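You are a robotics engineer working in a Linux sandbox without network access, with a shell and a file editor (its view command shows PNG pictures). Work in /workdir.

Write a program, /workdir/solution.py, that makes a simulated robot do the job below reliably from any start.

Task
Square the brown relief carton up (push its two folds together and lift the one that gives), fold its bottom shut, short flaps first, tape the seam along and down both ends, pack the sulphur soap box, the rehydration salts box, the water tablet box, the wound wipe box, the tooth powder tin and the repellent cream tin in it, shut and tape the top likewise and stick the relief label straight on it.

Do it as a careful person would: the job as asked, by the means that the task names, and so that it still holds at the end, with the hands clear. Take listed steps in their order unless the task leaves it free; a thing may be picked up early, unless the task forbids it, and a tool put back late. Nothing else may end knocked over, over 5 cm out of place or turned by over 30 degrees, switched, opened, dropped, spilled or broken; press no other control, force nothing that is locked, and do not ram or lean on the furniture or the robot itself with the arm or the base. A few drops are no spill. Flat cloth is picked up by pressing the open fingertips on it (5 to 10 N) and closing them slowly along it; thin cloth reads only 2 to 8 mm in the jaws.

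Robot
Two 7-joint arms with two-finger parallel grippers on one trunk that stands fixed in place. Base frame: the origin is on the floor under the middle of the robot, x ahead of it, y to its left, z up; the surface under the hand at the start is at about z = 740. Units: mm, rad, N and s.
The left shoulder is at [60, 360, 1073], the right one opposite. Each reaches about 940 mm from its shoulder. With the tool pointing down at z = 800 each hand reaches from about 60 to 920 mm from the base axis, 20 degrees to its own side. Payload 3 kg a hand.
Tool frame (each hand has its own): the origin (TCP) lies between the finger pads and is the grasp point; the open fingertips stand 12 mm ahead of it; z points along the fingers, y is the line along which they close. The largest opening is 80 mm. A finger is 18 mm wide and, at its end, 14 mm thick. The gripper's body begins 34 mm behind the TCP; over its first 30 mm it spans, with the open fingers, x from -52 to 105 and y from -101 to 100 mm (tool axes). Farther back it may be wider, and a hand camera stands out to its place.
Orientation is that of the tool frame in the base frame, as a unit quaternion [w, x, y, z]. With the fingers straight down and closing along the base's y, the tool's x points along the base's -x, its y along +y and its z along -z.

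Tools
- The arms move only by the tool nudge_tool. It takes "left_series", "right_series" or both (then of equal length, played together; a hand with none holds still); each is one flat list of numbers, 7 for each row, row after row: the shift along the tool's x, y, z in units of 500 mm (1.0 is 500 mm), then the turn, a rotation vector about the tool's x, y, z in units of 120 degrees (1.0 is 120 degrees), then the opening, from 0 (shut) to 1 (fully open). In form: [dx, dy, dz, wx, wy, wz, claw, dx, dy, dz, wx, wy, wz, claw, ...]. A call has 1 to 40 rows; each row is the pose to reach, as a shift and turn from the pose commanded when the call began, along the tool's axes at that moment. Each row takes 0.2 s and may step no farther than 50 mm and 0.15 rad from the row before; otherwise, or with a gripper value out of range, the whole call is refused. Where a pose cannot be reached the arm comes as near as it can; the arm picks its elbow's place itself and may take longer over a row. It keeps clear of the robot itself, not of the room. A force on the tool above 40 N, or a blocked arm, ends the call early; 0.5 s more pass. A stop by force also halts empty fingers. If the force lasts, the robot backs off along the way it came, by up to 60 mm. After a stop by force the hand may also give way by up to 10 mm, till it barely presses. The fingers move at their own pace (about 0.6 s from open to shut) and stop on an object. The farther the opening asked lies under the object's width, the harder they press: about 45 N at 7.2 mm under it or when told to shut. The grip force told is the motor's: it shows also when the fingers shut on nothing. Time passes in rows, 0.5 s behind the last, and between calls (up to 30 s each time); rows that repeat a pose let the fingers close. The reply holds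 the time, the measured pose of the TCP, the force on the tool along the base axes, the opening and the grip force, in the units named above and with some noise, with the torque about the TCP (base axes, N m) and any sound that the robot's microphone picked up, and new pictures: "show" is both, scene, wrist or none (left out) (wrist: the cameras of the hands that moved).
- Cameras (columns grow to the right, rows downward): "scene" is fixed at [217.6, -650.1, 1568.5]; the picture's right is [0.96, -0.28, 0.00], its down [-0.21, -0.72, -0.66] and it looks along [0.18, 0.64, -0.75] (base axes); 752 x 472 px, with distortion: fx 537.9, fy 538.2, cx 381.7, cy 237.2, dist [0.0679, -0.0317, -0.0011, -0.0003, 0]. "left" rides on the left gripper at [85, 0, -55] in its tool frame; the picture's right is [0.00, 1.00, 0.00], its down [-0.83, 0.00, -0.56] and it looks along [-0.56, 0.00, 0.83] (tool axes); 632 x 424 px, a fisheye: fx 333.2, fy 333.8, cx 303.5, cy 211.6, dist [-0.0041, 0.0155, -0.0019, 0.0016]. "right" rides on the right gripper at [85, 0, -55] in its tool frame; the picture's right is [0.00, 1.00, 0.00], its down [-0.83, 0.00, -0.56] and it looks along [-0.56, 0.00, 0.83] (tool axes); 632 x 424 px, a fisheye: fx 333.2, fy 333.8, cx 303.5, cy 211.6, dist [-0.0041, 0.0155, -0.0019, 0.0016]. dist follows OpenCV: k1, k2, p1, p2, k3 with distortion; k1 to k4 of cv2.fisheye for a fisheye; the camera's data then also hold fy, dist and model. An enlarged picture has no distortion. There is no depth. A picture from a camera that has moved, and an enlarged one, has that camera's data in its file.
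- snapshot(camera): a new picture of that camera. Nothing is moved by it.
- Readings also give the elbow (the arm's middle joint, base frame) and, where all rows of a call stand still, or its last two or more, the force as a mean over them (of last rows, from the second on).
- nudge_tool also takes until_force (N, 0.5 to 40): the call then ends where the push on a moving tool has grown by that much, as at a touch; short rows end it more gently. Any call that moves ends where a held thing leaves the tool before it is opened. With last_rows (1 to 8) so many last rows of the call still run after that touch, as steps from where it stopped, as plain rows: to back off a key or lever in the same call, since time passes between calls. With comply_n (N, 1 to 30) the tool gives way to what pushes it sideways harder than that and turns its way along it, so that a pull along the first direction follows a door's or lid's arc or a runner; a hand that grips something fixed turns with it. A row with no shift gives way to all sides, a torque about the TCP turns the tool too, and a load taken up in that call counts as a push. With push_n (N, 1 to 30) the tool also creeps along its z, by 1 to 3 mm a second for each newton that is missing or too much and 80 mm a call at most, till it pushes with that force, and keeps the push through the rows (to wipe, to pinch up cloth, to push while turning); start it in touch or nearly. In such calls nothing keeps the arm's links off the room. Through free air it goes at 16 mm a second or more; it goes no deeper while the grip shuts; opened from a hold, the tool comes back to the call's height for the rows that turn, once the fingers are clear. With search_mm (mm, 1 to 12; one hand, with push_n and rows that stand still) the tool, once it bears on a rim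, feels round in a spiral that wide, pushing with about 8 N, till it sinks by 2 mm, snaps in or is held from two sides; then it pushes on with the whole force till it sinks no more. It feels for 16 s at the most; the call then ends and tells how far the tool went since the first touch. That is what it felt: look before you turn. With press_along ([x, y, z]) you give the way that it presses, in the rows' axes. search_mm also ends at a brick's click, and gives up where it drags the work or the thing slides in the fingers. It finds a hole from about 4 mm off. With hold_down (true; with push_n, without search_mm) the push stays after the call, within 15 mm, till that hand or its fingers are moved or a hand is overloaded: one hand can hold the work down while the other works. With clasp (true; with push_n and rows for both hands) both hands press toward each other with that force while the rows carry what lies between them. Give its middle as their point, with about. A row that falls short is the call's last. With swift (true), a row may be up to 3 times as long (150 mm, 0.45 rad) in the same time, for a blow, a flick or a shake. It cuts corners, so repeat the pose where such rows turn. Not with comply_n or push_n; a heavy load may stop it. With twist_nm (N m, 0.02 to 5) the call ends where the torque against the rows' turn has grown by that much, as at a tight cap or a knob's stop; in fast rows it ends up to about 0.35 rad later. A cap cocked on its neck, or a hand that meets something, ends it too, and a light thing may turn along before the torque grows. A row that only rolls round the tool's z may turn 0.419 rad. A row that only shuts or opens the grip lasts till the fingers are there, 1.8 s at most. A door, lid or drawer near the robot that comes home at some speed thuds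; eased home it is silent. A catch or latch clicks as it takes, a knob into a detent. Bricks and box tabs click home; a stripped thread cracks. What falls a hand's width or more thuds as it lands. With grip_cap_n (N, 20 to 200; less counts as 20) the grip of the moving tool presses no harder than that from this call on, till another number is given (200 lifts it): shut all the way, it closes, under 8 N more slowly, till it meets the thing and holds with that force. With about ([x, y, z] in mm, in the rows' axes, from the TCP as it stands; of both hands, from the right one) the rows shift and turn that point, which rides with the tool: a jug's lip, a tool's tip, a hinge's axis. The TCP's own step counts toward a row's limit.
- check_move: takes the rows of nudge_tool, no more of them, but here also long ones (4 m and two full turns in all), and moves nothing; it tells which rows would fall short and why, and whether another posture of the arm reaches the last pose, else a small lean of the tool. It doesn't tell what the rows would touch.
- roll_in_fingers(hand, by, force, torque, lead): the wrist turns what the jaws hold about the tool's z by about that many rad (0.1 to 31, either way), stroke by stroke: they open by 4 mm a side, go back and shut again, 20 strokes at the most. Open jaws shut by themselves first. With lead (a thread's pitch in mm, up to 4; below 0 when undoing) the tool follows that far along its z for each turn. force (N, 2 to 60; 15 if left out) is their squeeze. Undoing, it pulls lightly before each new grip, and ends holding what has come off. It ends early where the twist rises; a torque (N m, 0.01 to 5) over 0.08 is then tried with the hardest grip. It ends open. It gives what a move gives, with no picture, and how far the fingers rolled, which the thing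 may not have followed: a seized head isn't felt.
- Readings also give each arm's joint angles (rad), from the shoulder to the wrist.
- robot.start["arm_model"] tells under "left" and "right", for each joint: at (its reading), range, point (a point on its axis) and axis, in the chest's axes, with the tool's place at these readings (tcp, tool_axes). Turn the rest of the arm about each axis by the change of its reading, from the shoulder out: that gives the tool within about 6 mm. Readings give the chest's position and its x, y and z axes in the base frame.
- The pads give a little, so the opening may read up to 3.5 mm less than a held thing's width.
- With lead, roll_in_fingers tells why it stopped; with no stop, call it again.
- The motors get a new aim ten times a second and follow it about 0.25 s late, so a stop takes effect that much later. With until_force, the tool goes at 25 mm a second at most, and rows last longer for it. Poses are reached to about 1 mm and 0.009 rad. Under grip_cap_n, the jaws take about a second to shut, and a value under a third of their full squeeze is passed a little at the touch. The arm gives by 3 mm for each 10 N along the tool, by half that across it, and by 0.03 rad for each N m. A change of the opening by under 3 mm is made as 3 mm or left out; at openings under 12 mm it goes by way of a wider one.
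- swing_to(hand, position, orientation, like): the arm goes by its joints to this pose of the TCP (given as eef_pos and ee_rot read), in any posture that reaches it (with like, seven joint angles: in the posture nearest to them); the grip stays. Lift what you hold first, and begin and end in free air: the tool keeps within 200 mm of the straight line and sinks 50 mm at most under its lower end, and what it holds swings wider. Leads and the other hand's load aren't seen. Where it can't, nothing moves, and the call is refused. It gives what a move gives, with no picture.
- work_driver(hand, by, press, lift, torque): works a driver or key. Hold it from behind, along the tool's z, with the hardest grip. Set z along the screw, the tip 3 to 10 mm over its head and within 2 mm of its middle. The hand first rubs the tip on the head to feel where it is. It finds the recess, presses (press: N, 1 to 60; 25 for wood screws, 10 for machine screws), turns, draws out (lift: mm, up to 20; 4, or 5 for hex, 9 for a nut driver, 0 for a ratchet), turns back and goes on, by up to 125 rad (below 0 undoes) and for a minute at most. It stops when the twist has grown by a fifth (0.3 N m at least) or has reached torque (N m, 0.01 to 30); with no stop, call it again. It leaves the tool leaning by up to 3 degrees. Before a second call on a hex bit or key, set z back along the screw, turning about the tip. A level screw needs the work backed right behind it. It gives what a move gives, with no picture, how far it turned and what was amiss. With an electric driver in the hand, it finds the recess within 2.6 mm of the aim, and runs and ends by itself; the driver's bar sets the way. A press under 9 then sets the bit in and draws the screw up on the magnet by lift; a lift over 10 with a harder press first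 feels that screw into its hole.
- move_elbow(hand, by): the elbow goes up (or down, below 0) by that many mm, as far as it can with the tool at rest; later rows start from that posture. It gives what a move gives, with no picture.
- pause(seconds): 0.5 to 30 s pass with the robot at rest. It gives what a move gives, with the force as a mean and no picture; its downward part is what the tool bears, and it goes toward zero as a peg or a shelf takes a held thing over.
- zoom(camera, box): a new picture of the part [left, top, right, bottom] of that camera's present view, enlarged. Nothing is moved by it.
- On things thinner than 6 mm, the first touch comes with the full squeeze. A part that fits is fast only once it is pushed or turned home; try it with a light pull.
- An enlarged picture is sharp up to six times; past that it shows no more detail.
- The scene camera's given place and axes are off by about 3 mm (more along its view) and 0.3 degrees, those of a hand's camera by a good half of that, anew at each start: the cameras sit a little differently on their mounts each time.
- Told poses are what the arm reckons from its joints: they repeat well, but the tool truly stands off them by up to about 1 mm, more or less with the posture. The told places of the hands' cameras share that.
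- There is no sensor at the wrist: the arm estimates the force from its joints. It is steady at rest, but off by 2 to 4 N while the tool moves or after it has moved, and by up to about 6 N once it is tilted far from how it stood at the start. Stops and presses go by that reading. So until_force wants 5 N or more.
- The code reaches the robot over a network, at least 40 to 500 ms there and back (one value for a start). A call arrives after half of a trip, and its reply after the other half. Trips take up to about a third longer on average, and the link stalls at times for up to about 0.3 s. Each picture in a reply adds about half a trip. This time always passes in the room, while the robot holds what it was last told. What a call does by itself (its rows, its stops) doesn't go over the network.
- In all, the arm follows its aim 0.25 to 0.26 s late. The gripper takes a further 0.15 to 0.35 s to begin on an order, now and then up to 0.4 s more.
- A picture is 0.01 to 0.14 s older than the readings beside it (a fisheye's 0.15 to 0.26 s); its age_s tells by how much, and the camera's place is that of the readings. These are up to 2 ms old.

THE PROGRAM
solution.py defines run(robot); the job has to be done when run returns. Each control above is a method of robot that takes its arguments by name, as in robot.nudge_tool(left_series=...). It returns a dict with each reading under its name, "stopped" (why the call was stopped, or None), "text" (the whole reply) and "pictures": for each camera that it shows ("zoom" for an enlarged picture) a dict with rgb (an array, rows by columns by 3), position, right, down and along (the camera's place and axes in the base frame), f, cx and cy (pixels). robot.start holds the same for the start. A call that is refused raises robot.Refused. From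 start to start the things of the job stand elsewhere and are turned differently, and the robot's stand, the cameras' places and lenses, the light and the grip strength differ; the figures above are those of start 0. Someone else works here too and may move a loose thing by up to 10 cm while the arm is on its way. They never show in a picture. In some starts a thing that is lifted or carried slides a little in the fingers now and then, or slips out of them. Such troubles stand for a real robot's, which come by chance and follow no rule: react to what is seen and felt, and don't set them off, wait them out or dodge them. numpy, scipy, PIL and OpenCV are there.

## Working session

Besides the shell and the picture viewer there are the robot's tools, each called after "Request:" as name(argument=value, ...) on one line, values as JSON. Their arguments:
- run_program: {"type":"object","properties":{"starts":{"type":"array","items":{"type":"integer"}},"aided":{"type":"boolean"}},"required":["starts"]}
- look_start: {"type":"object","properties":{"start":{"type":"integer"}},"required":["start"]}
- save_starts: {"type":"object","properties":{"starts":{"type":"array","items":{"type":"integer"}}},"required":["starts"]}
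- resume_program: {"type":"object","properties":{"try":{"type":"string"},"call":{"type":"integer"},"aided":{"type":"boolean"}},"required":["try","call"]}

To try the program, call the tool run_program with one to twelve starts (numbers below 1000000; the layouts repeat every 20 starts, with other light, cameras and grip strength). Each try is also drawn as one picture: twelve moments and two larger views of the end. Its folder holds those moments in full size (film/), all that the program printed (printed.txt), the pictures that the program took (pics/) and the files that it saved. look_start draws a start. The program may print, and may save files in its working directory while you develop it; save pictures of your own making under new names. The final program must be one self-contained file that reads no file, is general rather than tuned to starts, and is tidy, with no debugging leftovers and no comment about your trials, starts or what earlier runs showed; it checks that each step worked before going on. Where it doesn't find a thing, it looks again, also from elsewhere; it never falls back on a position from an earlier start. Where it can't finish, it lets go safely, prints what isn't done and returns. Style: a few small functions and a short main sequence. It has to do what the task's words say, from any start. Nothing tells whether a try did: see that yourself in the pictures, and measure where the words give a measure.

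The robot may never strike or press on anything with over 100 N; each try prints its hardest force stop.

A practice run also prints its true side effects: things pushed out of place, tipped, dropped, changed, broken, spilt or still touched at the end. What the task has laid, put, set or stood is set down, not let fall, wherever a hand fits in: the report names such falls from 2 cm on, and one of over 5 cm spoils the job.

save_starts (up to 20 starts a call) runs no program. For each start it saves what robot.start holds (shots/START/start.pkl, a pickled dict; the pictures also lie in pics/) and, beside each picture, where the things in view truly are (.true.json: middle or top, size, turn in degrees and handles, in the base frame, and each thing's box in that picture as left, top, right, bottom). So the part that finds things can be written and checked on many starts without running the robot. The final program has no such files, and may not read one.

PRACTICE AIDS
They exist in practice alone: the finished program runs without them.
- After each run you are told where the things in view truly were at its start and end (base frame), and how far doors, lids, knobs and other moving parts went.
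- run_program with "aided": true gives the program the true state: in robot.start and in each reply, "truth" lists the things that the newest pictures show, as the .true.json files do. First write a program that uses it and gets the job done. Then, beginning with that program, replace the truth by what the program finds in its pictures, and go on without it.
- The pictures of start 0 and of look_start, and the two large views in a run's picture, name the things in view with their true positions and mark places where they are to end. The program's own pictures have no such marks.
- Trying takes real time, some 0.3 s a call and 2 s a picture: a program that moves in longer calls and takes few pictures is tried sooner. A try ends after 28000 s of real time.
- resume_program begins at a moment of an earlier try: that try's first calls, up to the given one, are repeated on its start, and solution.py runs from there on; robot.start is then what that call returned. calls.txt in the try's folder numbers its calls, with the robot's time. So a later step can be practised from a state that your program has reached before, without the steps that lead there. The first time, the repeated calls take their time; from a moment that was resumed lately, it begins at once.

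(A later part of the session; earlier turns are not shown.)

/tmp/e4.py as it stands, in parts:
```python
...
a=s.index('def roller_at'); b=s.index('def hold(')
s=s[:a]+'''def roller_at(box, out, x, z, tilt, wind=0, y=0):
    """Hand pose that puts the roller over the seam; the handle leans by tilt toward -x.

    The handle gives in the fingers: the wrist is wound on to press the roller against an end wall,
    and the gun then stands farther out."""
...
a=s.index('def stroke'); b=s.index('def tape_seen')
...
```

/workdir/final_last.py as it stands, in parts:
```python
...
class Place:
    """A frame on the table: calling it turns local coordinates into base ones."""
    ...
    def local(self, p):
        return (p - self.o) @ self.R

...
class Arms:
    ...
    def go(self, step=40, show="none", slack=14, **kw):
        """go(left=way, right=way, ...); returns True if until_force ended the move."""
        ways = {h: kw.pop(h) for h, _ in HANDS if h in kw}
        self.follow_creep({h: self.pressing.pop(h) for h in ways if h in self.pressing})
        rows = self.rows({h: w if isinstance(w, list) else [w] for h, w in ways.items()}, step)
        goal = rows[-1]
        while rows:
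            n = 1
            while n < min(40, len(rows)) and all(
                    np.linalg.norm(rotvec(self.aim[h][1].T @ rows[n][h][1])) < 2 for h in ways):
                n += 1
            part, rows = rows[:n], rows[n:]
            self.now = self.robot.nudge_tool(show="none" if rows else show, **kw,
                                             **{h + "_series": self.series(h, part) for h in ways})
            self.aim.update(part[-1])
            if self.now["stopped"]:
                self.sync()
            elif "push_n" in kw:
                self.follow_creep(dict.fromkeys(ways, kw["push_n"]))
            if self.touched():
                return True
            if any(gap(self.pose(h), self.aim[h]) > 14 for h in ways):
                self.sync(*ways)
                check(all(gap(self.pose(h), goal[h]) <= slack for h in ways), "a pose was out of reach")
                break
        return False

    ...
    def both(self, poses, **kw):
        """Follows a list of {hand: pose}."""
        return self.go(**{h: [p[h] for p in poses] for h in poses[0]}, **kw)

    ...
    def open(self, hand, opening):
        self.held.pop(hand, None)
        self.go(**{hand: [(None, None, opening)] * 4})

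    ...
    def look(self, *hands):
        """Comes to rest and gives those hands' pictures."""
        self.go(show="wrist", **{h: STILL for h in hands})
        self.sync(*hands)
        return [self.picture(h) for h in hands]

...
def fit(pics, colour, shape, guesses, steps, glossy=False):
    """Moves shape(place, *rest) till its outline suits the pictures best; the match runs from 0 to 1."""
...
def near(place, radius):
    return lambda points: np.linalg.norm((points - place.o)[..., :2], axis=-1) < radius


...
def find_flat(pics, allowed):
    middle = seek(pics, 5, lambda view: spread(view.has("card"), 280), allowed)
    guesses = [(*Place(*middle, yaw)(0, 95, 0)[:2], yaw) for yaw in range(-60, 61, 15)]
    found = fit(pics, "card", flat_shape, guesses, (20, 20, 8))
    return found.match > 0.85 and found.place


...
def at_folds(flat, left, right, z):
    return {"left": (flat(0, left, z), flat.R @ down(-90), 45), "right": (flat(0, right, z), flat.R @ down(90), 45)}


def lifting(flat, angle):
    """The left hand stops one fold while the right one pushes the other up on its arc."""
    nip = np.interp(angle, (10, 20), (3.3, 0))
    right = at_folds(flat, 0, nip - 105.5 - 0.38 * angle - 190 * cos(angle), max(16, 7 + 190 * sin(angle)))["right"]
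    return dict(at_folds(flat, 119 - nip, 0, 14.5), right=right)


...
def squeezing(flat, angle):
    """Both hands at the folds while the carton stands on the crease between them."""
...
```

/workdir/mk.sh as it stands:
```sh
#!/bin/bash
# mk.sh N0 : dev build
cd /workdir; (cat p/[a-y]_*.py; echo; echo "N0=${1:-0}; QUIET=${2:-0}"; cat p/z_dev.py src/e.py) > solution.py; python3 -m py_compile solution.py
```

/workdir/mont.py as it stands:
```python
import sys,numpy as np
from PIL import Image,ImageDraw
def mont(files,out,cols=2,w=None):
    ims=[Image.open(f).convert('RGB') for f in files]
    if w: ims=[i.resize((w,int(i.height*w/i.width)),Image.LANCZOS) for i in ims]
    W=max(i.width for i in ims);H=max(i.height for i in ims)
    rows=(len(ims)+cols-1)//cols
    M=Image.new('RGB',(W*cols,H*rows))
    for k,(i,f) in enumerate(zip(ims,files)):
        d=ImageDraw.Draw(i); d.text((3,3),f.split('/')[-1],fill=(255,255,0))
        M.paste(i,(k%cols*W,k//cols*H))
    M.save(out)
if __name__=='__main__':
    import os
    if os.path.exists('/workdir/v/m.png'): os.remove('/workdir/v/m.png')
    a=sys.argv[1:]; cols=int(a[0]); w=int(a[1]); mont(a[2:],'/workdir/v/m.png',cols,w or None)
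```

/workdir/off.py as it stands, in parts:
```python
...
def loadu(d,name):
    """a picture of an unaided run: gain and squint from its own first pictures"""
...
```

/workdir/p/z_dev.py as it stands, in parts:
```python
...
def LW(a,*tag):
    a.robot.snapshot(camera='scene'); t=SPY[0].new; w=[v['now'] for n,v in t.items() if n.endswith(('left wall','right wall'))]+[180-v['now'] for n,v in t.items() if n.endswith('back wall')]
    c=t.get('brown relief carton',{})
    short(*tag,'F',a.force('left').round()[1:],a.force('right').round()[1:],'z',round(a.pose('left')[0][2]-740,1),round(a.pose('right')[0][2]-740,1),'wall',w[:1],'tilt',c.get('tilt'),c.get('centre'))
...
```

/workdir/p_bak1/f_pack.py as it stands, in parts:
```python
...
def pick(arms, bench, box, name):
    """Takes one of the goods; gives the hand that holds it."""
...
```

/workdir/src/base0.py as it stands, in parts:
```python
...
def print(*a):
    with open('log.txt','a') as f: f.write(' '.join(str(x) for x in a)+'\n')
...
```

View /workdir/v/m.png

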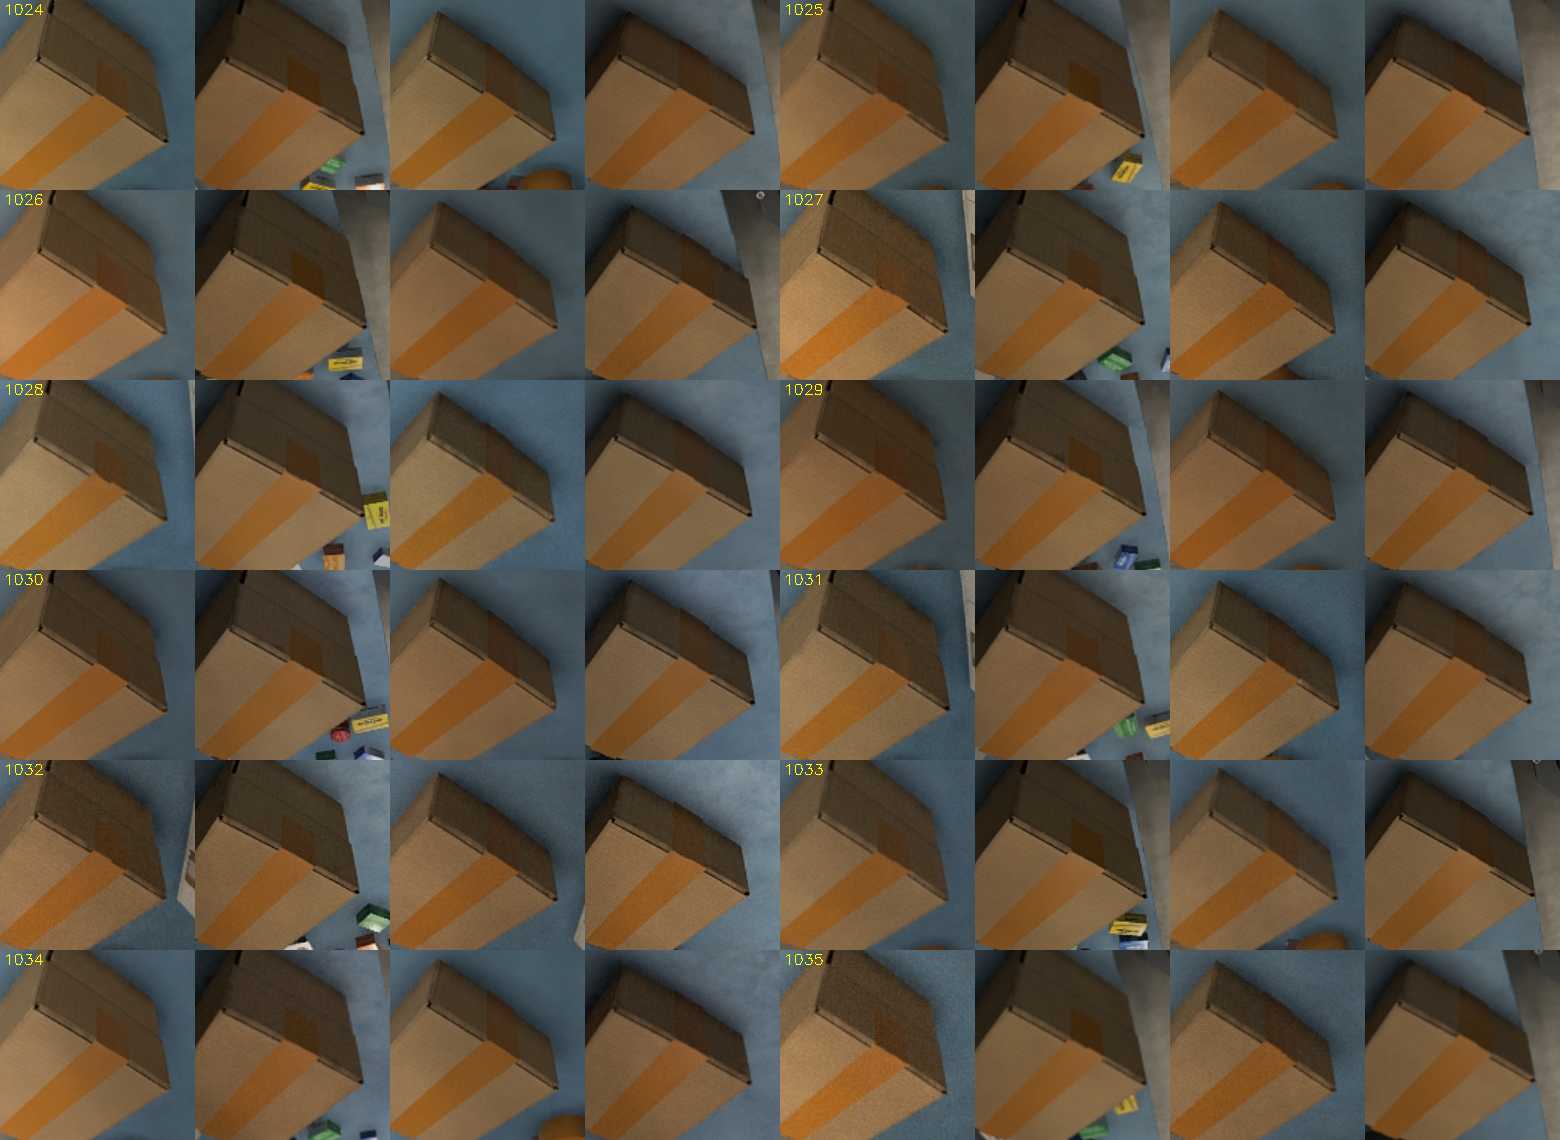

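```bash
cd /workdir; cat > chk2.py <<'E'
import sys,glob,json,cv2,numpy as np
run=sys.argv[1]; ims=[]
for d in sorted(glob.glob(f'runs/{run}_start*')):
    fs=sorted(glob.glob(d+'/pics/*_[lr]*t.png')); pick=None
    for f in fs[::-1]:
        if f.replace('left','right') in fs and f.replace('right','left') in fs: continue
        h,s,v=cv2.split(cv2.cvtColor(cv2.GaussianBlur(cv2.imread(f),(0,0),1.5)[:300,120:500],cv2.COLOR_BGR2HSV))
        if ((h>45)&(h<75)&(s>70)&(v>35)).sum()>150 and ((h>125)&(h<155)&(s>70)&(v>30)).sum()>100: pick=f; break
    im=cv2.imread(pick)[:330,110:500]; im=np.uint8(np.clip(im*(95/np.median(im.max(2))),0,255)); cv2.putText(im,d[-4:]+' '+pick.split('/')[-1],(3,14),0,.5,(0,255,255),1); ims.append(im)
cv2.imwrite('v/m.png',np.vstack([np.hstack(ims[i:i+4]) for i in range(0,len(ims),4)]))
E
python3 chk2.py 179
```

```text
(no output)
```

View /workdir/v/m.png

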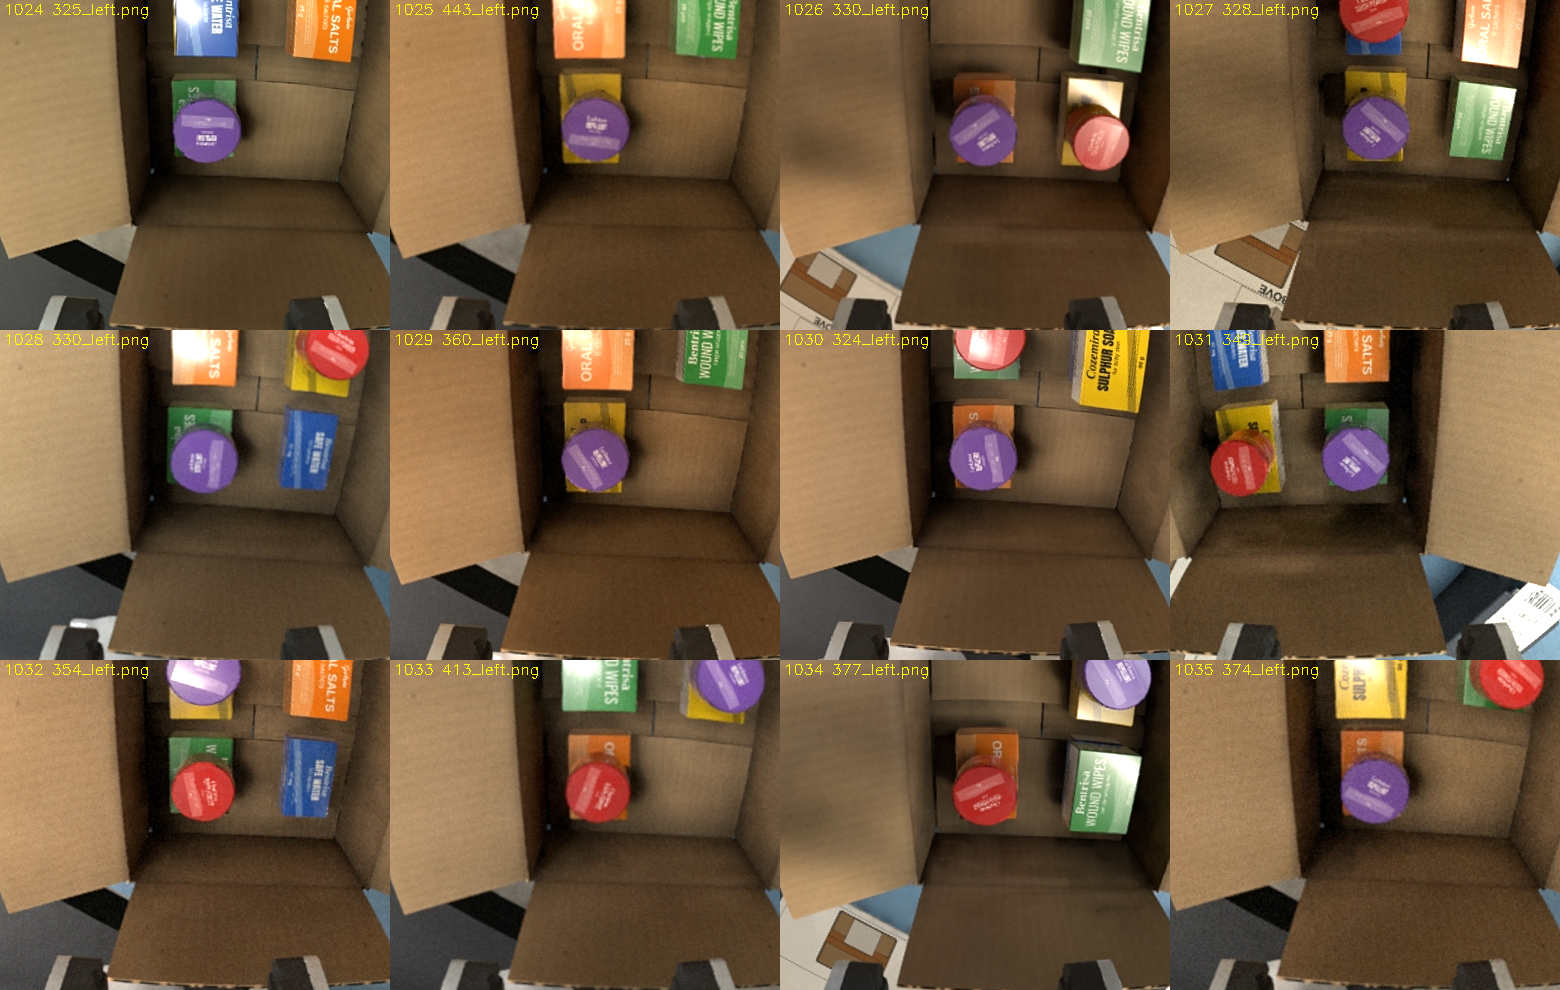

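View /workdir/runs/179_start1025/film.png

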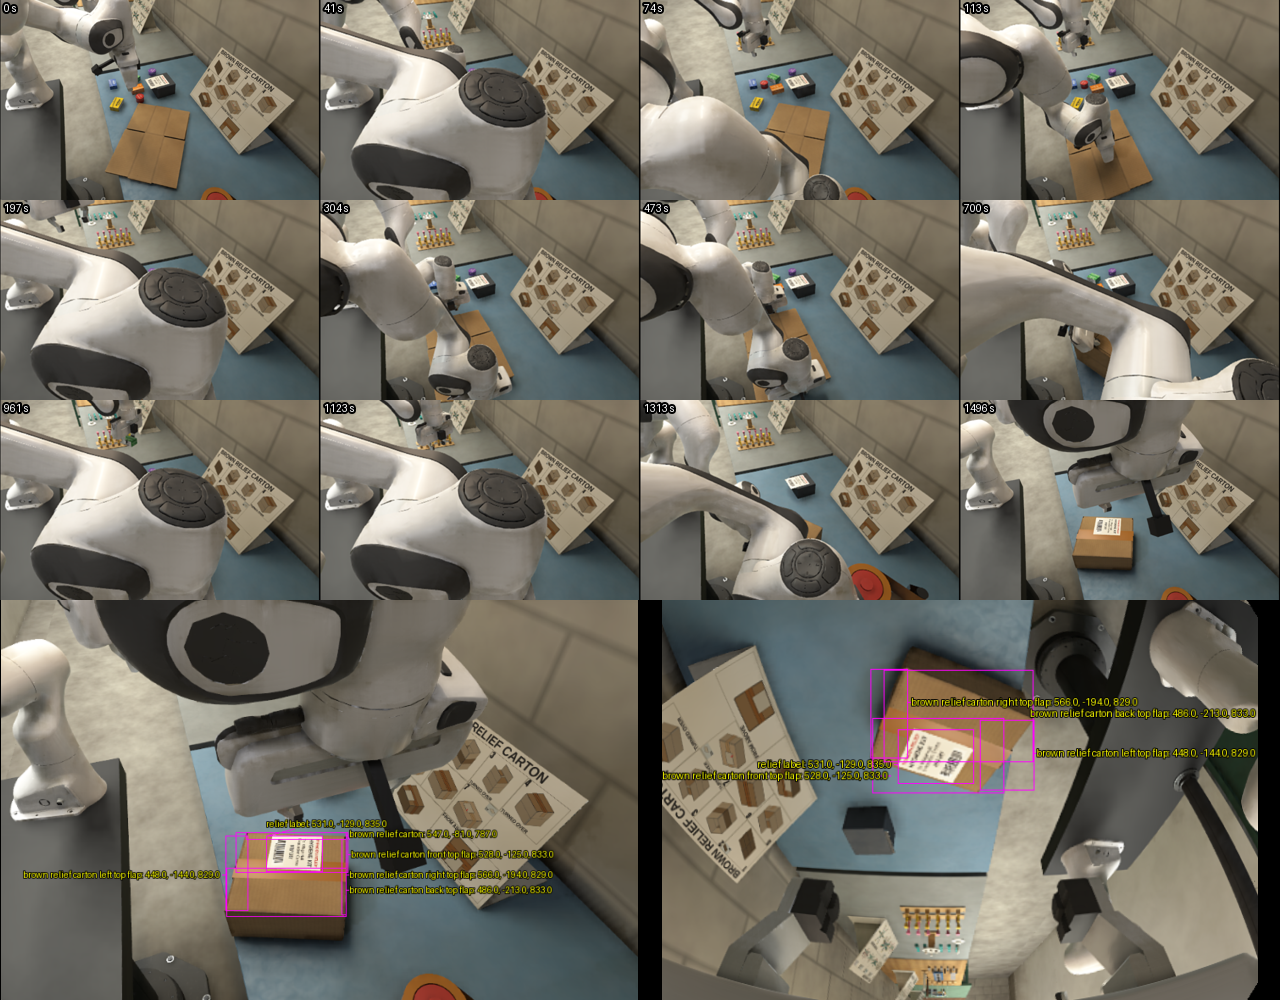

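```bash
cd /workdir; cat > chk3.py <<'E'
import sys,glob,json,cv2,numpy as np
run=sys.argv[1]; ims=[]
for d in sorted(glob.glob(f'runs/{run}_start*')):
    fs=sorted(glob.glob(d+'/pics/*_[lr]*t.png')); pick=None
    for f in fs[::-1]:
        if f.replace('left','right') in fs and f.replace('right','left') in fs: continue
        h,s,v=cv2.split(cv2.cvtColor(cv2.GaussianBlur(cv2.imread(f),(0,0),1.5)[:300,120:500],cv2.COLOR_BGR2HSV))
        if ((h>45)&(h<75)&(s>70)&(v>35)).sum()>150 and ((h>125)&(h<155)&(s>70)&(v>30)).sum()>100: pick=f; break
    pick=[g for g in fs[fs.index(pick)+1:] if g.endswith('left.png') and g.replace('left','right') in fs][0]
    im=cv2.imread(pick)[:300,120:632]; im=np.uint8(np.clip(im*(115/np.median(im.max(2))),0,255)); cv2.putText(im,d[-4:]+' '+pick.split('/')[-1],(3,14),0,.5,(0,255,255),1); ims.append(im)
cv2.imwrite('v/m3.png',np.vstack([np.hstack(ims[i:i+3]) for i in range(0,len(ims),3)]))
E
python3 chk3.py 179; P=runs/179_start1025/pics; ls $P | grep png | sed -n 1,75p | paste - - - - - - - -; sed -n '1,/^def square_up/p' p/d_carton.py
```

```text
000_left.png	000_right.png	000_scene.png	004_left.png	004_right.png	008_left.png	008_right.png	011_left.png
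011_right.png	020_left.png	037_right.png	042_right.png	047_right.png	063_right.png	068_right.png	077_right.png
091_left.png	091_right.png	108_right.png	116_right.png	128_left.png	128_right.png	141_right.png	153_left.png
153_right.png	166_right.png	178_left.png	178_right.png	191_right.png	198_right.png	210_left.png	210_right.png
212_left.png	212_right.png	225_left.png	225_right.png	231_left.png	231_right.png	239_left.png	239_right.png
247_left.png	247_right.png	257_right.png	259_right.png	264_right.png	268_right.png	272_right.png	275_right.png
278_right.png	307_left.png	307_right.png	311_right.png	325_left.png	325_right.png	334_left.png	334_right.png
340_left.png	340_right.png	348_left.png	358_left.png	362_left.png	373_left.png	377_left.png	390_left.png
401_left.png	405_left.png	419_left.png	429_left.png	433_left.png	443_left.png	448_left.png	458_left.png
460_left.png	460_right.png	478_left.png					
# ---------------------------------------------------------------- setting the carton up

def drag_flat(arms, bench, to):
    """Slides the flat carton under two fingertips to where both hands have room."""
    for _ in range(4):
        flat = bench.flat = search(arms, "right", bench.flat.moved(0, -95), find_flat)
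        if alike(flat, to, 14, 4):
            return flat
        a, b = flat(0, -95, 0), to(0, -95, 0)
        way = [Place(*(a + t * (b - a))[:2], flat.yaw * (1 - t * t)).tips((0, 0, 8), down(0), 80)
               for t in np.linspace(0, 1, 8)]
        arms.go(right=[lifted(way[0], 100), lifted(way[0], 12)])
        arms.press("right", 8, [STILL] * 12)
        arms.press("right", 8, [lifted(pose, arms.aim["right"][0][2] - pose[0][2]) for pose in way], step=10)
        bench.flat = to
    raise Trouble("the flat carton would not slide")


def at_folds(flat, left, right, z):
    return {"left": (flat(0, left, z), flat.R @ down(-90), 45), "right": (flat(0, right, z), flat.R @ down(90), 45)}


def lifting(flat, angle):
    """The left hand stops one fold while the right one pushes the other up on its arc."""
    nip = np.interp(angle, (10, 20), (3.3, 0))
    right = at_folds(flat, 0, nip - 105.5 - 0.38 * angle - 190 * cos(angle), max(16, 7 + 190 * sin(angle)))["right"]
    return dict(at_folds(flat, 119 - nip, 0, 14.5), right=right)


def squeeze(arms, place):
    """The force with which the hands press toward each other along a place's y."""
    return (arms.force("left") - arms.force("right")) @ place.R[:, 1] / 2


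def squeezing(flat, angle):
    """Both hands at the folds while the carton stands on the crease between them."""
    rise = np.degrees(np.arctan2(190 * sin(angle), 220 + 190 * cos(angle))) - 11
    lean, y = 0.3 * max(0, angle - 75), -110 - 0.35 * (angle - 30)
    left = vec(0, y + 220 * cos(rise) + 9 * cos(lean), 14 + 220 * sin(rise) - 9 * sin(lean))
    right = vec(0, y - 190 * cos(angle - rise) - 9 * cos(lean / 2), 7 + 190 * sin(angle - rise) - 9 * sin(lean / 2))
    return {"left": (flat(*left), flat.R @ rot(X, -lean) @ down(-90), 45),
            "right": (flat(*right), flat.R @ rot(X, lean / 2) @ down(90), 45)}


def press_flat(arms, tube, corner):
    way = [tube.tips((0, -2 * WIDE * cos(a), 2 * WIDE * sin(a) + 6), down(0), 80) for a in np.linspace(corner, 2, 12)]
    arms.go(right=[lifted(way[0], 60), *way, lifted(way[-1], 100)], step=15)


def square_up(arms, bench):
```

View /workdir/v/m3.png

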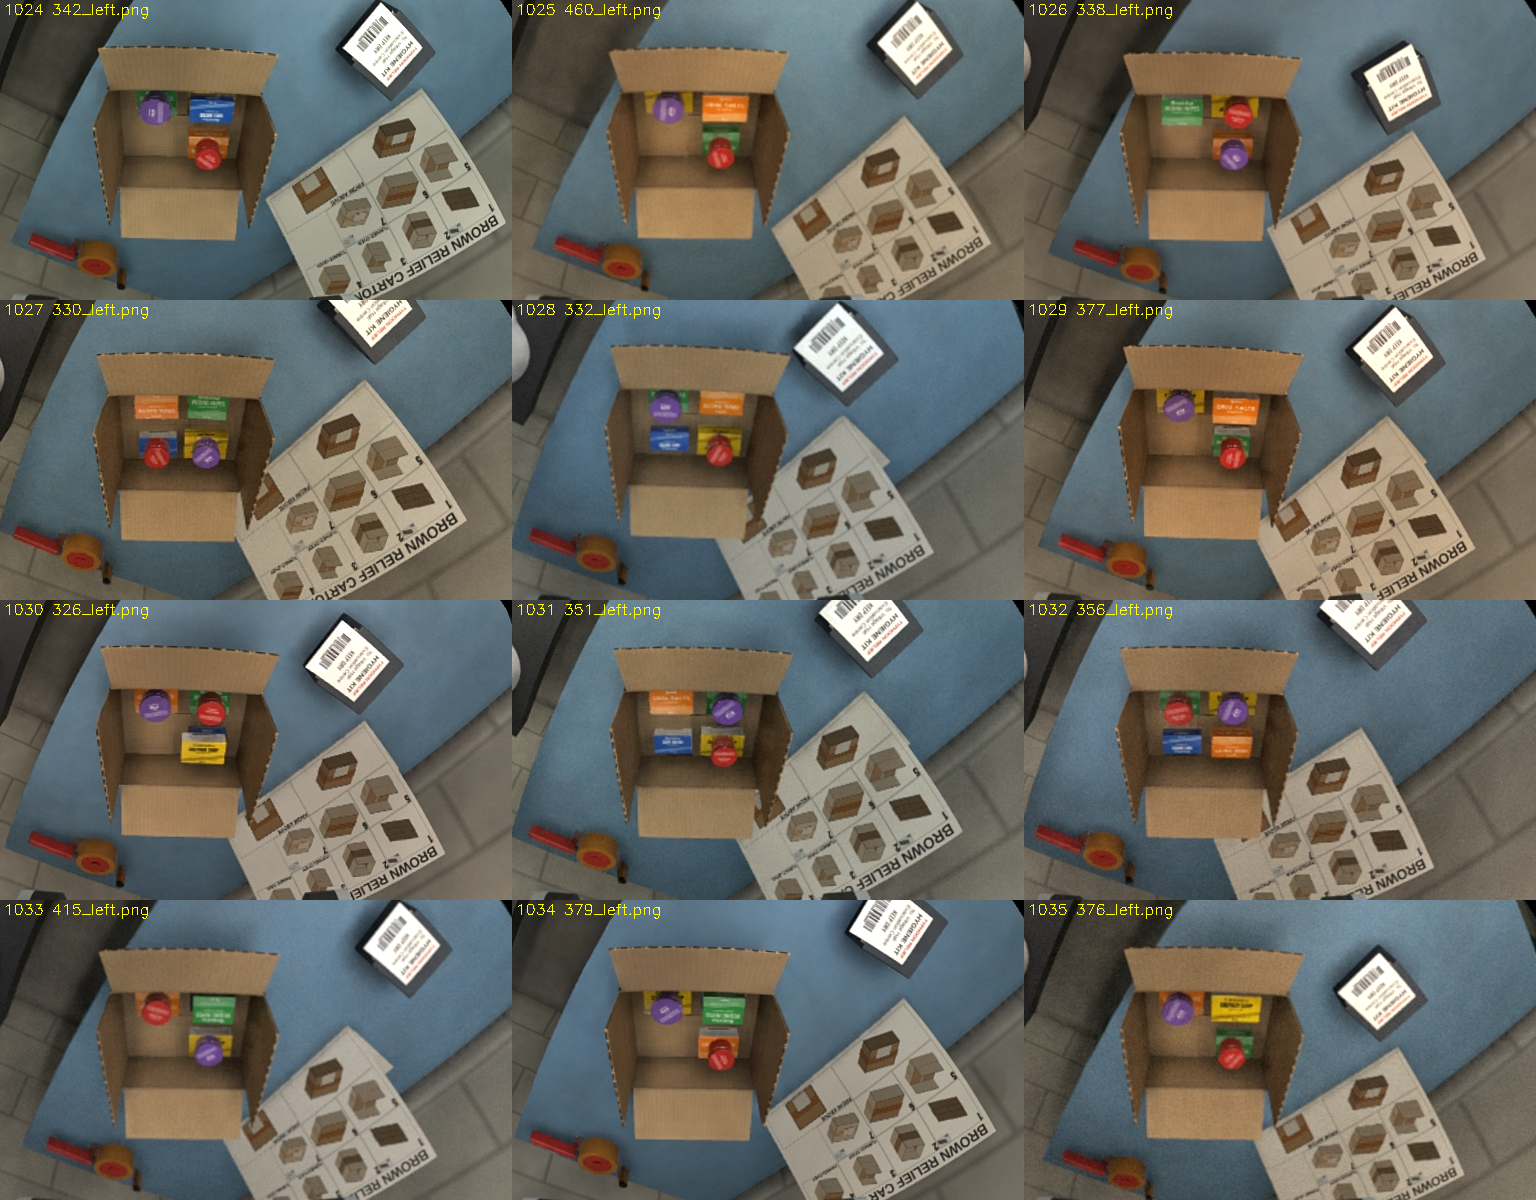

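```bash
cd /workdir; python3 - <<'E'
import glob,cv2,numpy as np
ims=[]
for s in (1024,1025,1026,1029,1033,1034,1035):
    d=f'runs/179_start{s}'; best=None
    for f in sorted(glob.glob(d+'/pics/*_[lr]*t.png')):
        im=cv2.imread(f)[:300,120:500]; h,sa,v=cv2.split(cv2.cvtColor(cv2.GaussianBlur(im,(0,0),1.5),cv2.COLOR_BGR2HSV))
        card=((h>8)&(h<22)&(sa>70)).mean()
        col=((h>104)&(h<120)&(sa>120)&(v>40)) if s!=1024 else ((h>22)&(h<35)&(sa>150)&(v>90))
        if card>.6 and (best is None or col[60:200,50:130].sum()>best[0]): best=col[60:200,50:130].sum(),f,im
    im=best[2].copy(); im=np.uint8(np.clip(im*(95/np.median(im.max(2))),0,255)); cv2.putText(im,f'{s} '+best[1].split('/')[-1],(3,14),0,.5,(0,255,255),1); ims.append(cv2.resize(im,None,fx=.58,fy=.58))
cv2.imwrite('v/m3.png',np.hstack(ims))
E
P=runs/179_start1025/pics; python3 mont.py 4 390 $P/077_right.png $P/091_left.png $P/091_right.png $P/108_right.png $P/116_right.png $P/128_left.png $P/128_right.png $P/141_right.png $P/153_left.png $P/153_right.png $P/166_right.png $P/178_left.png $P/191_right.png $P/198_right.png $P/210_left.png $P/210_right.png
```

```text
(no output)
```

View /workdir/v/m3.png

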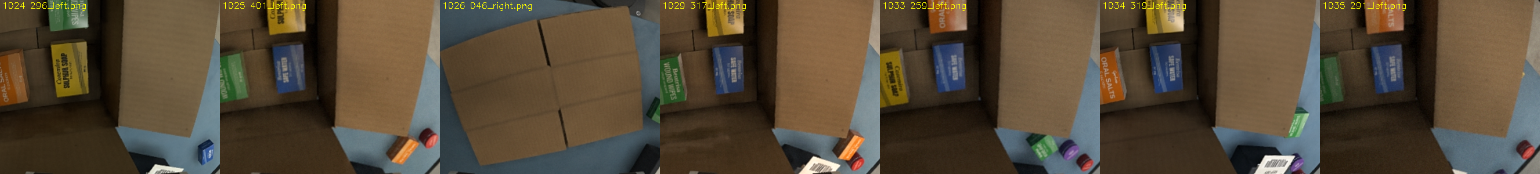

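View /workdir/v/m.png

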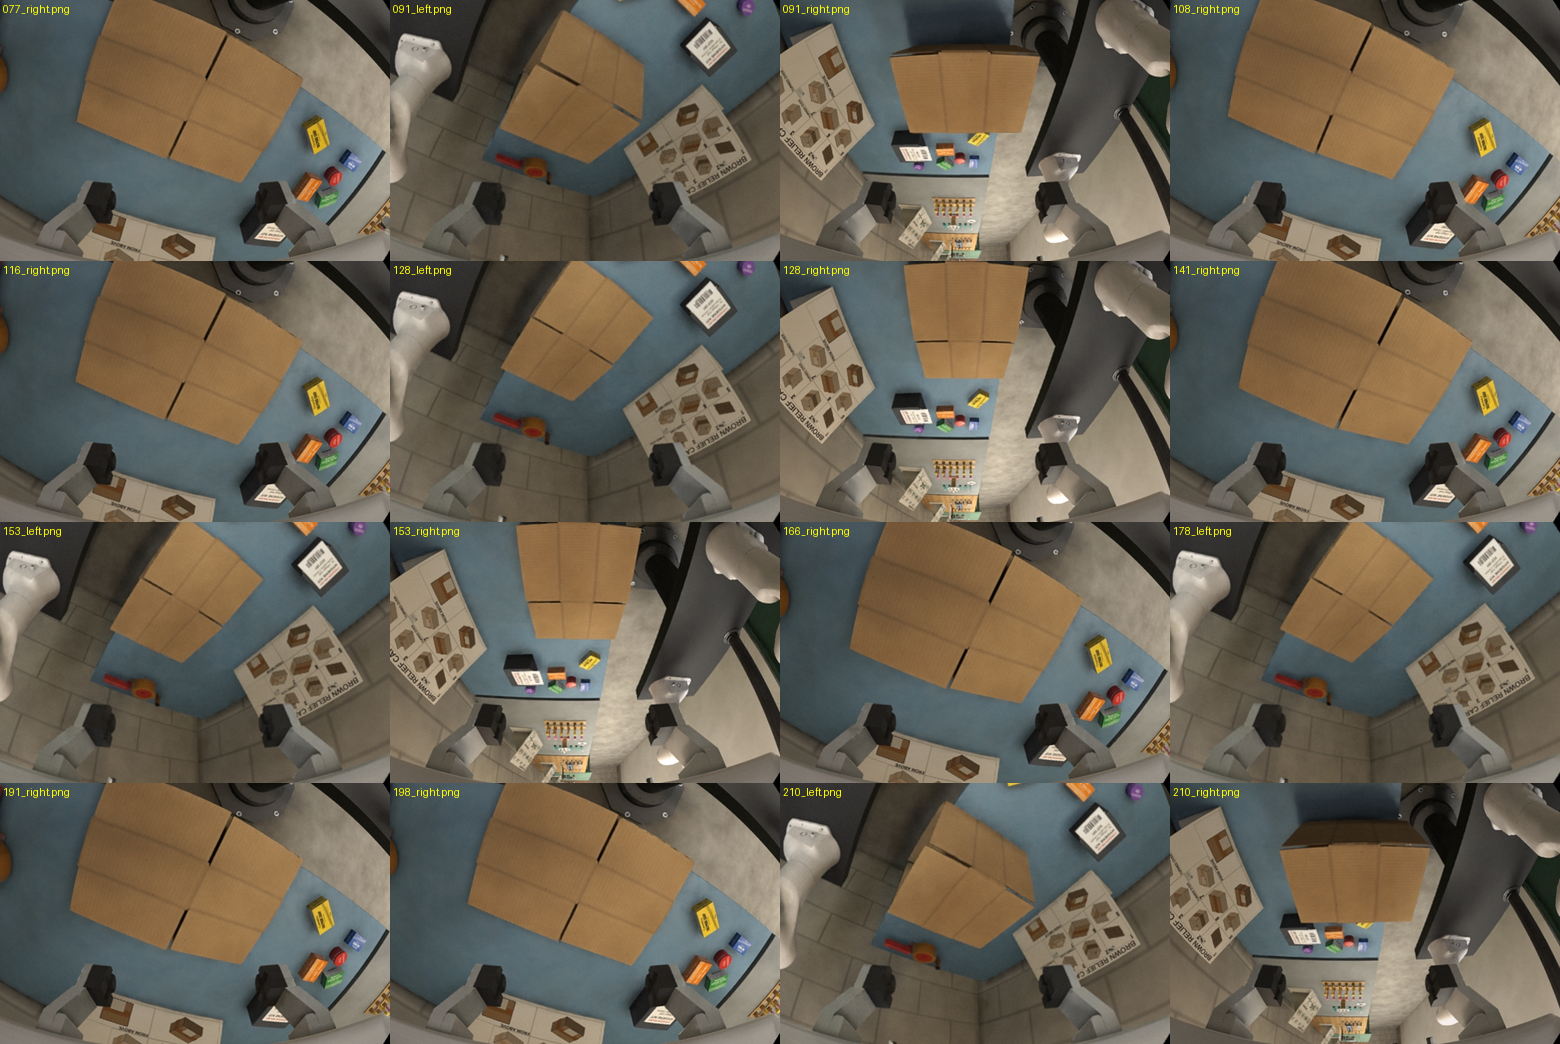

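```bash
cd /workdir; for d in runs/1[3-7]*_start*; do n=$(cat $d/printed.txt 2>/dev/null | grep -cE 'stay square|does not lie as it should$' ); m=$(grep -hE 'stay square|opened carton|did not give' $d/printed.txt 2>/dev/null | cut -c15-45 | tr '\n' ';'); [ -n "$m" ] && echo $d $m; done; ls -d runs/1[3-7]*_start* | wc -l; echo; for f in runs/1[5-7]*/short.txt; do awk -v f=$f '/>> square/{t=1} />> stand/{t=0} t&&/fit@/&&/\] [01]\./&&/carton \(.*\) \[/{printf "%s ", $4}' $f; done; echo; python3 - <<'E'
exec(open('/workdir/off.py').read())
d='/workdir/runs/179_start1025'
for n in ('077','108','116','141','166','191','198'):
    p=loadu(d,n+'_right'); f=find_flat([p],near(Place(500,-100,0),400)); print(n,f and (f.o.round(1),round(f.yaw,1)))
    if n in('077','198'): flat=f
    if n in('077','198'):
        k='091' if n=='077' else '210'
        guesses = [(*flat(dx, dy, 0)[:2], flat.yaw, 85) for dx in (-50, 0, 50) for dy in range(-160, 41, 20)]
        r=fit([loadu(d,k+'_left'),loadu(d,k+'_right')], "card", tube_shape, guesses, (15, 15, 5, 8)); print(' tube',flat.local(r.place.o).round(),r.place.yaw,r.rest,r.match)
E
ls runs/179_start1026/pics | grep png | sed -n 35,70p | paste - - - - - - - -
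```

```text
runs/137_start100 the carton did not stay square;
runs/179_start1025 the carton did not stay square;the opened carton does not lie ;the opened carton does not lie ;the opened carton does not lie ;
154

[79] [79] [79] [82] [81] [77] [82] [81] [82] [82] [79] [82] [78] [82] [81] [82] [81] [77] [79] [82] [83] [82] [76] [83] [76] [79] [82] [79] [79] [78] [77] [79] 
077 (array([487.9, -76.3, 740. ]), np.float64(0.3))
 tube [  1. -44.   0.] 0.6277373630011513 [70.27703023] 0.9789815674313751
108 (array([ 489.1, -122. ,  740. ]), np.float64(1.1))
116 (array([489.1, -80.7, 740. ]), np.float64(-0.0))
141 (array([492.6, -87. , 740. ]), np.float64(-1.5))
166 (array([492.2, -93.5, 740. ]), np.float64(-1.6))
191 (array([ 491.8, -100.7,  740. ]), np.float64(-1.0))
198 (array([484.3, -73.3, 740. ]), np.float64(0.3))
 tube [ -0. -67.   0.] 0.041498298362119865 [81.29061155] 0.9832072279155892
175_left.png	175_right.png	179_right.png	194_left.png	194_right.png	203_left.png	203_right.png	210_left.png
210_right.png	217_left.png	228_left.png	232_left.png	243_left.png	247_left.png	258_left.png	262_left.png
276_left.png	286_left.png	290_left.png	301_left.png	305_left.png	319_left.png	330_left.png	338_left.png
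338_right.png	359_left.png	359_right.png	369_right.png	371_right.png	376_right.png	380_right.png	384_right.png
387_right.png	390_right.png	422_left.png	422_right.png				
```

```bash
cd /workdir; sed -n 66,125p runs/179_start1025/calls.txt | paste - - - - - | sed 's/nudge_tool/n/g'; P=runs/179_start1026/pics;  python3 mont.py 5 300 $P/228_left.png $P/243_left.png $P/258_left.png $P/286_left.png $P/301_left.png
```

```text
66 170.8 s n	67 172.4 s n	68 175.5 s n	69 176.5 s n	70 185.8 s n
71 189.3 s n	72 190.5 s n	73 193.7 s n	74 194.8 s n	75 197.0 s swing_to
76 198.0 s n	77 199.1 s n	78 202.2 s swing_to	79 204.0 s n	80 205.1 s n
81 207.5 s swing_to	82 208.6 s n	83 209.7 s n	84 212.6 s n	85 215.9 s n
86 218.3 s n	87 220.6 s n	88 222.2 s swing_to	89 223.3 s n	90 224.4 s n
91 229.4 s n	92 230.9 s n	93 233.9 s n	94 237.6 s n	95 243.1 s n
96 274.0 s pause	97 276.7 s n	98 278.3 s n	99 281.4 s n	100 282.4 s n
101 283.9 s n	102 285.0 s n	103 286.0 s n	104 288.6 s swing_to	105 289.6 s n
106 290.7 s n	107 292.8 s swing_to	108 293.9 s n	109 294.9 s n	110 297.3 s swing_to
111 298.3 s n	112 299.4 s n	113 304.4 s n	114 305.9 s n	115 308.9 s n
116 312.6 s n	117 318.1 s n	118 349.0 s pause	119 351.7 s n	120 353.1 s n
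121 356.2 s n	122 357.2 s n	123 358.7 s n	124 359.8 s n	125 360.8 s n
```

View /workdir/v/m.png

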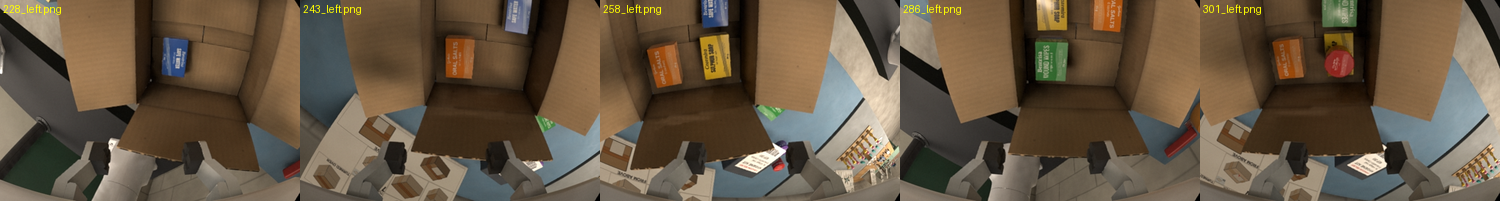

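```bash
cd /workdir; cat > src/e.py <<'E'
def main(a):
    flat=Place(489.1,-80.7,0)
    LW(a,'start')
    a.both([at_folds(flat, 133, -323, z) for z in (220, 40)])
    a.both([at_folds(flat, 133, -323, 16)], step=10); LW(a,'down')
    a.both([lifting(flat, 2)], step=3); LW(a,2); a.look('left','right')
    for g in range(4,31,4):
        a.both([lifting(flat, g),lifting(flat, g+2)]); LW(a,g+2)
    a.look('left','right')
    for g in range(35,124,16):
        a.both([squeezing(flat, k) for k in range(g,min(124,g+16),4)]); LW(a,min(123,g+12))
E
./mk.sh 90 1
```

```text
(no output)
```

Request:
resume_program(try="179_start1025", call=90, aided=true)

```text
start 1025: the program ran to its end; ended at 239 s after 9 calls; force stops 1, the hardest at 49 N; side effects: relief carton is still touched; relief carton right is still touched; relief carton left is still touched; picture: runs/180_start1025/film.png
truly, at the start (base frame, mm): sulphur soap box middle [443.0, 136.0, 754.0], turned -124.0 degrees; brown relief carton inside top [575.0, -33.0, 838.0], turned -125.0 degrees; rehydration salts box middle [575.0, 217.0, 756.0], turned 3.0 degrees; water tablet box middle [455.0, 316.0, 752.0], turned -93.0 degrees; wound wipe box middle [586.0, 325.0, 755.0], turned 127.0 degrees; tooth powder tin middle [568.0, 133.0, 757.0], turned -81.0 degrees; repellent cream tin middle [714.0, 349.0, 754.0], turned 38.0 degrees; relief label middle [682.0, 170.0, 815.0], turned -87.0 degrees; brown relief carton left bottom flap middle [542.0, 8.0, 749.0], turned to 0.0 degrees (shut 90.0, open 0.0); brown relief carton front bottom flap middle [530.0, -2.0, 742.0], turned to 0.0 degrees (shut 90.0, open 0.0); brown relief carton back bottom flap middle [422.0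, -158.0, 752.0], turned to 0.0 degrees (shut 90.0, open 0.0); brown relief carton left wall middle [616.0, -43.0, 749.0], turned to 2.0 degrees (shut 90.0, open 0.0); brown relief carton right bottom flap middle [417.0, -173.0, 745.0], turned to -0.0 degrees (shut 90.0, open 0.0); brown relief carton back wall middle [500.0, -211.0, 752.0], turned to 178.0 degrees (shut 90.0, open 0.0); brown relief carton right wall middle [491.0, -224.0, 745.0], turned to 2.0 degrees (shut 90.0, open 0.0); brown relief carton left top flap middle [690.0, -94.0, 749.0], turned to 0.0 degrees (shut 90.0, open 0.0)
truly, at the end (base frame, mm): brown relief carton middle [493.0, -74.0, 742.0], turned -90.0 degrees; sulphur soap box middle [443.0, 136.0, 754.0], turned -124.0 degrees; rehydration salts box middle [575.0, 217.0, 756.0], turned 3.0 degrees; water tablet box middle [455.0, 316.0, 752.0], turned -93.0 degrees; wound wipe box middle [586.0, 325.0, 755.0], turned 127.0 degrees; repellent cream tin middle [714.0, 349.0, 754.0], turned 38.0 degrees; relief label middle [682.0, 170.0, 815.0], turned -87.0 degrees; brown relief carton left wall middle [493.0, -59.0, 752.0], turned to 3.9 degrees (shut 90.0, open 0.0); brown relief carton right wall middle [491.0, -279.0, 748.0], turned to 3.9 degrees (shut 90.0, open 0.0); brown relief carton back wall middle [491.0, -264.0, 758.0], turned to 176.1 degrees (shut 90.0, open 0.0); brown relief carton left bottom flap middle [403.0, -58.0, 752.0], turned to 0.0 degrees (shut 90.0, open 0.0); brown relief carton right bottom flap middle [401.0, -278.0, 748.0], turned to 0.0 degrees (shut 90.0, open 0.0); brown relief carton left top flap middle [583.0, -59.0, 752.0], turned to 0.0 degrees (shut 90.0, open 0.0); brown relief carton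 right top flap middle [581.0, -280.0, 748.0], turned to 0.0 degrees (shut 90.0, open 0.0); brown relief carton back bottom flap middle [397.0, -263.0, 758.0], turned to 0.0 degrees (shut 90.0, open 0.0); brown relief carton front bottom flap middle [399.0, -73.0, 742.0], turned to 0.2 degrees (shut 90.0, open 0.0)
truly, parts that move: brown relief carton left bottom flap turns from 90 (shut) to 0 (open) degrees: 0 at the start, 0 to 0 on the way, 0 at the end; brown relief carton front bottom flap turns from 90 (shut) to 0 (open) degrees: 0 at the start, 0 to 0.2 on the way, 0.2 at the end; brown relief carton back bottom flap turns from 90 (shut) to 0 (open) degrees: 0 at the start, 0 to 0 on the way, 0 at the end; brown relief carton left wall turns from 90 (shut) to 0 (open) degrees: 2 at the start, 2 to 134.4 on the way, 3.9 at the end; brown relief carton right bottom flap turns from 90 (shut) to 0 (open) degrees: -0 at the start, -0 to 0.1 on the way, 0 at the end; brown relief carton back wall turns from 90 (shut) to 0 (open) degrees: 178 at the start, 45.6 to 178 on the way, 176.1 at the end; brown relief carton right wall turns from 90 (shut) to 0 (open) degrees: 2 at the start, 2 to 134.4 on the way, 3.9 at the end; brown relief carton left top flap turns from 90 (shut) to 0 (open) degrees: 0 at the start, 0 to 0 on the way, 0 at the end
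```

```bash
cd /workdir; R=$(ls -d runs/*_start1025 | tail -1); cat $R/short.txt; python3 mont.py 2 632 $R/pics/*_left.png $R/pics/*_right.png
```

```text
start F [1. 0.] [0. 1.] z 359.8 319.3 wall [2.0] tilt None None
down F [-0.  0.] [0. 0.] z 16.7 15.6 wall [2.0] tilt None None
2 F [23.  6.] [-27.  -0.] z 15.3 16.3 wall [2.2] tilt None None
98[238] l[492,45,756] F[0,3,2] r[489,-382,760] F[-1,-5,0] in row 2 (left hand): the force on the tool passed its limit at 49 N (the readings are from after the stop); the commanded
TROUBLE 98 stopped in row 2 (left hand): the force on the tool passed its limit at 49 N (the readings are from after the stop); the commanded pose is now the measured one ['touched:218', 'check:37']
```

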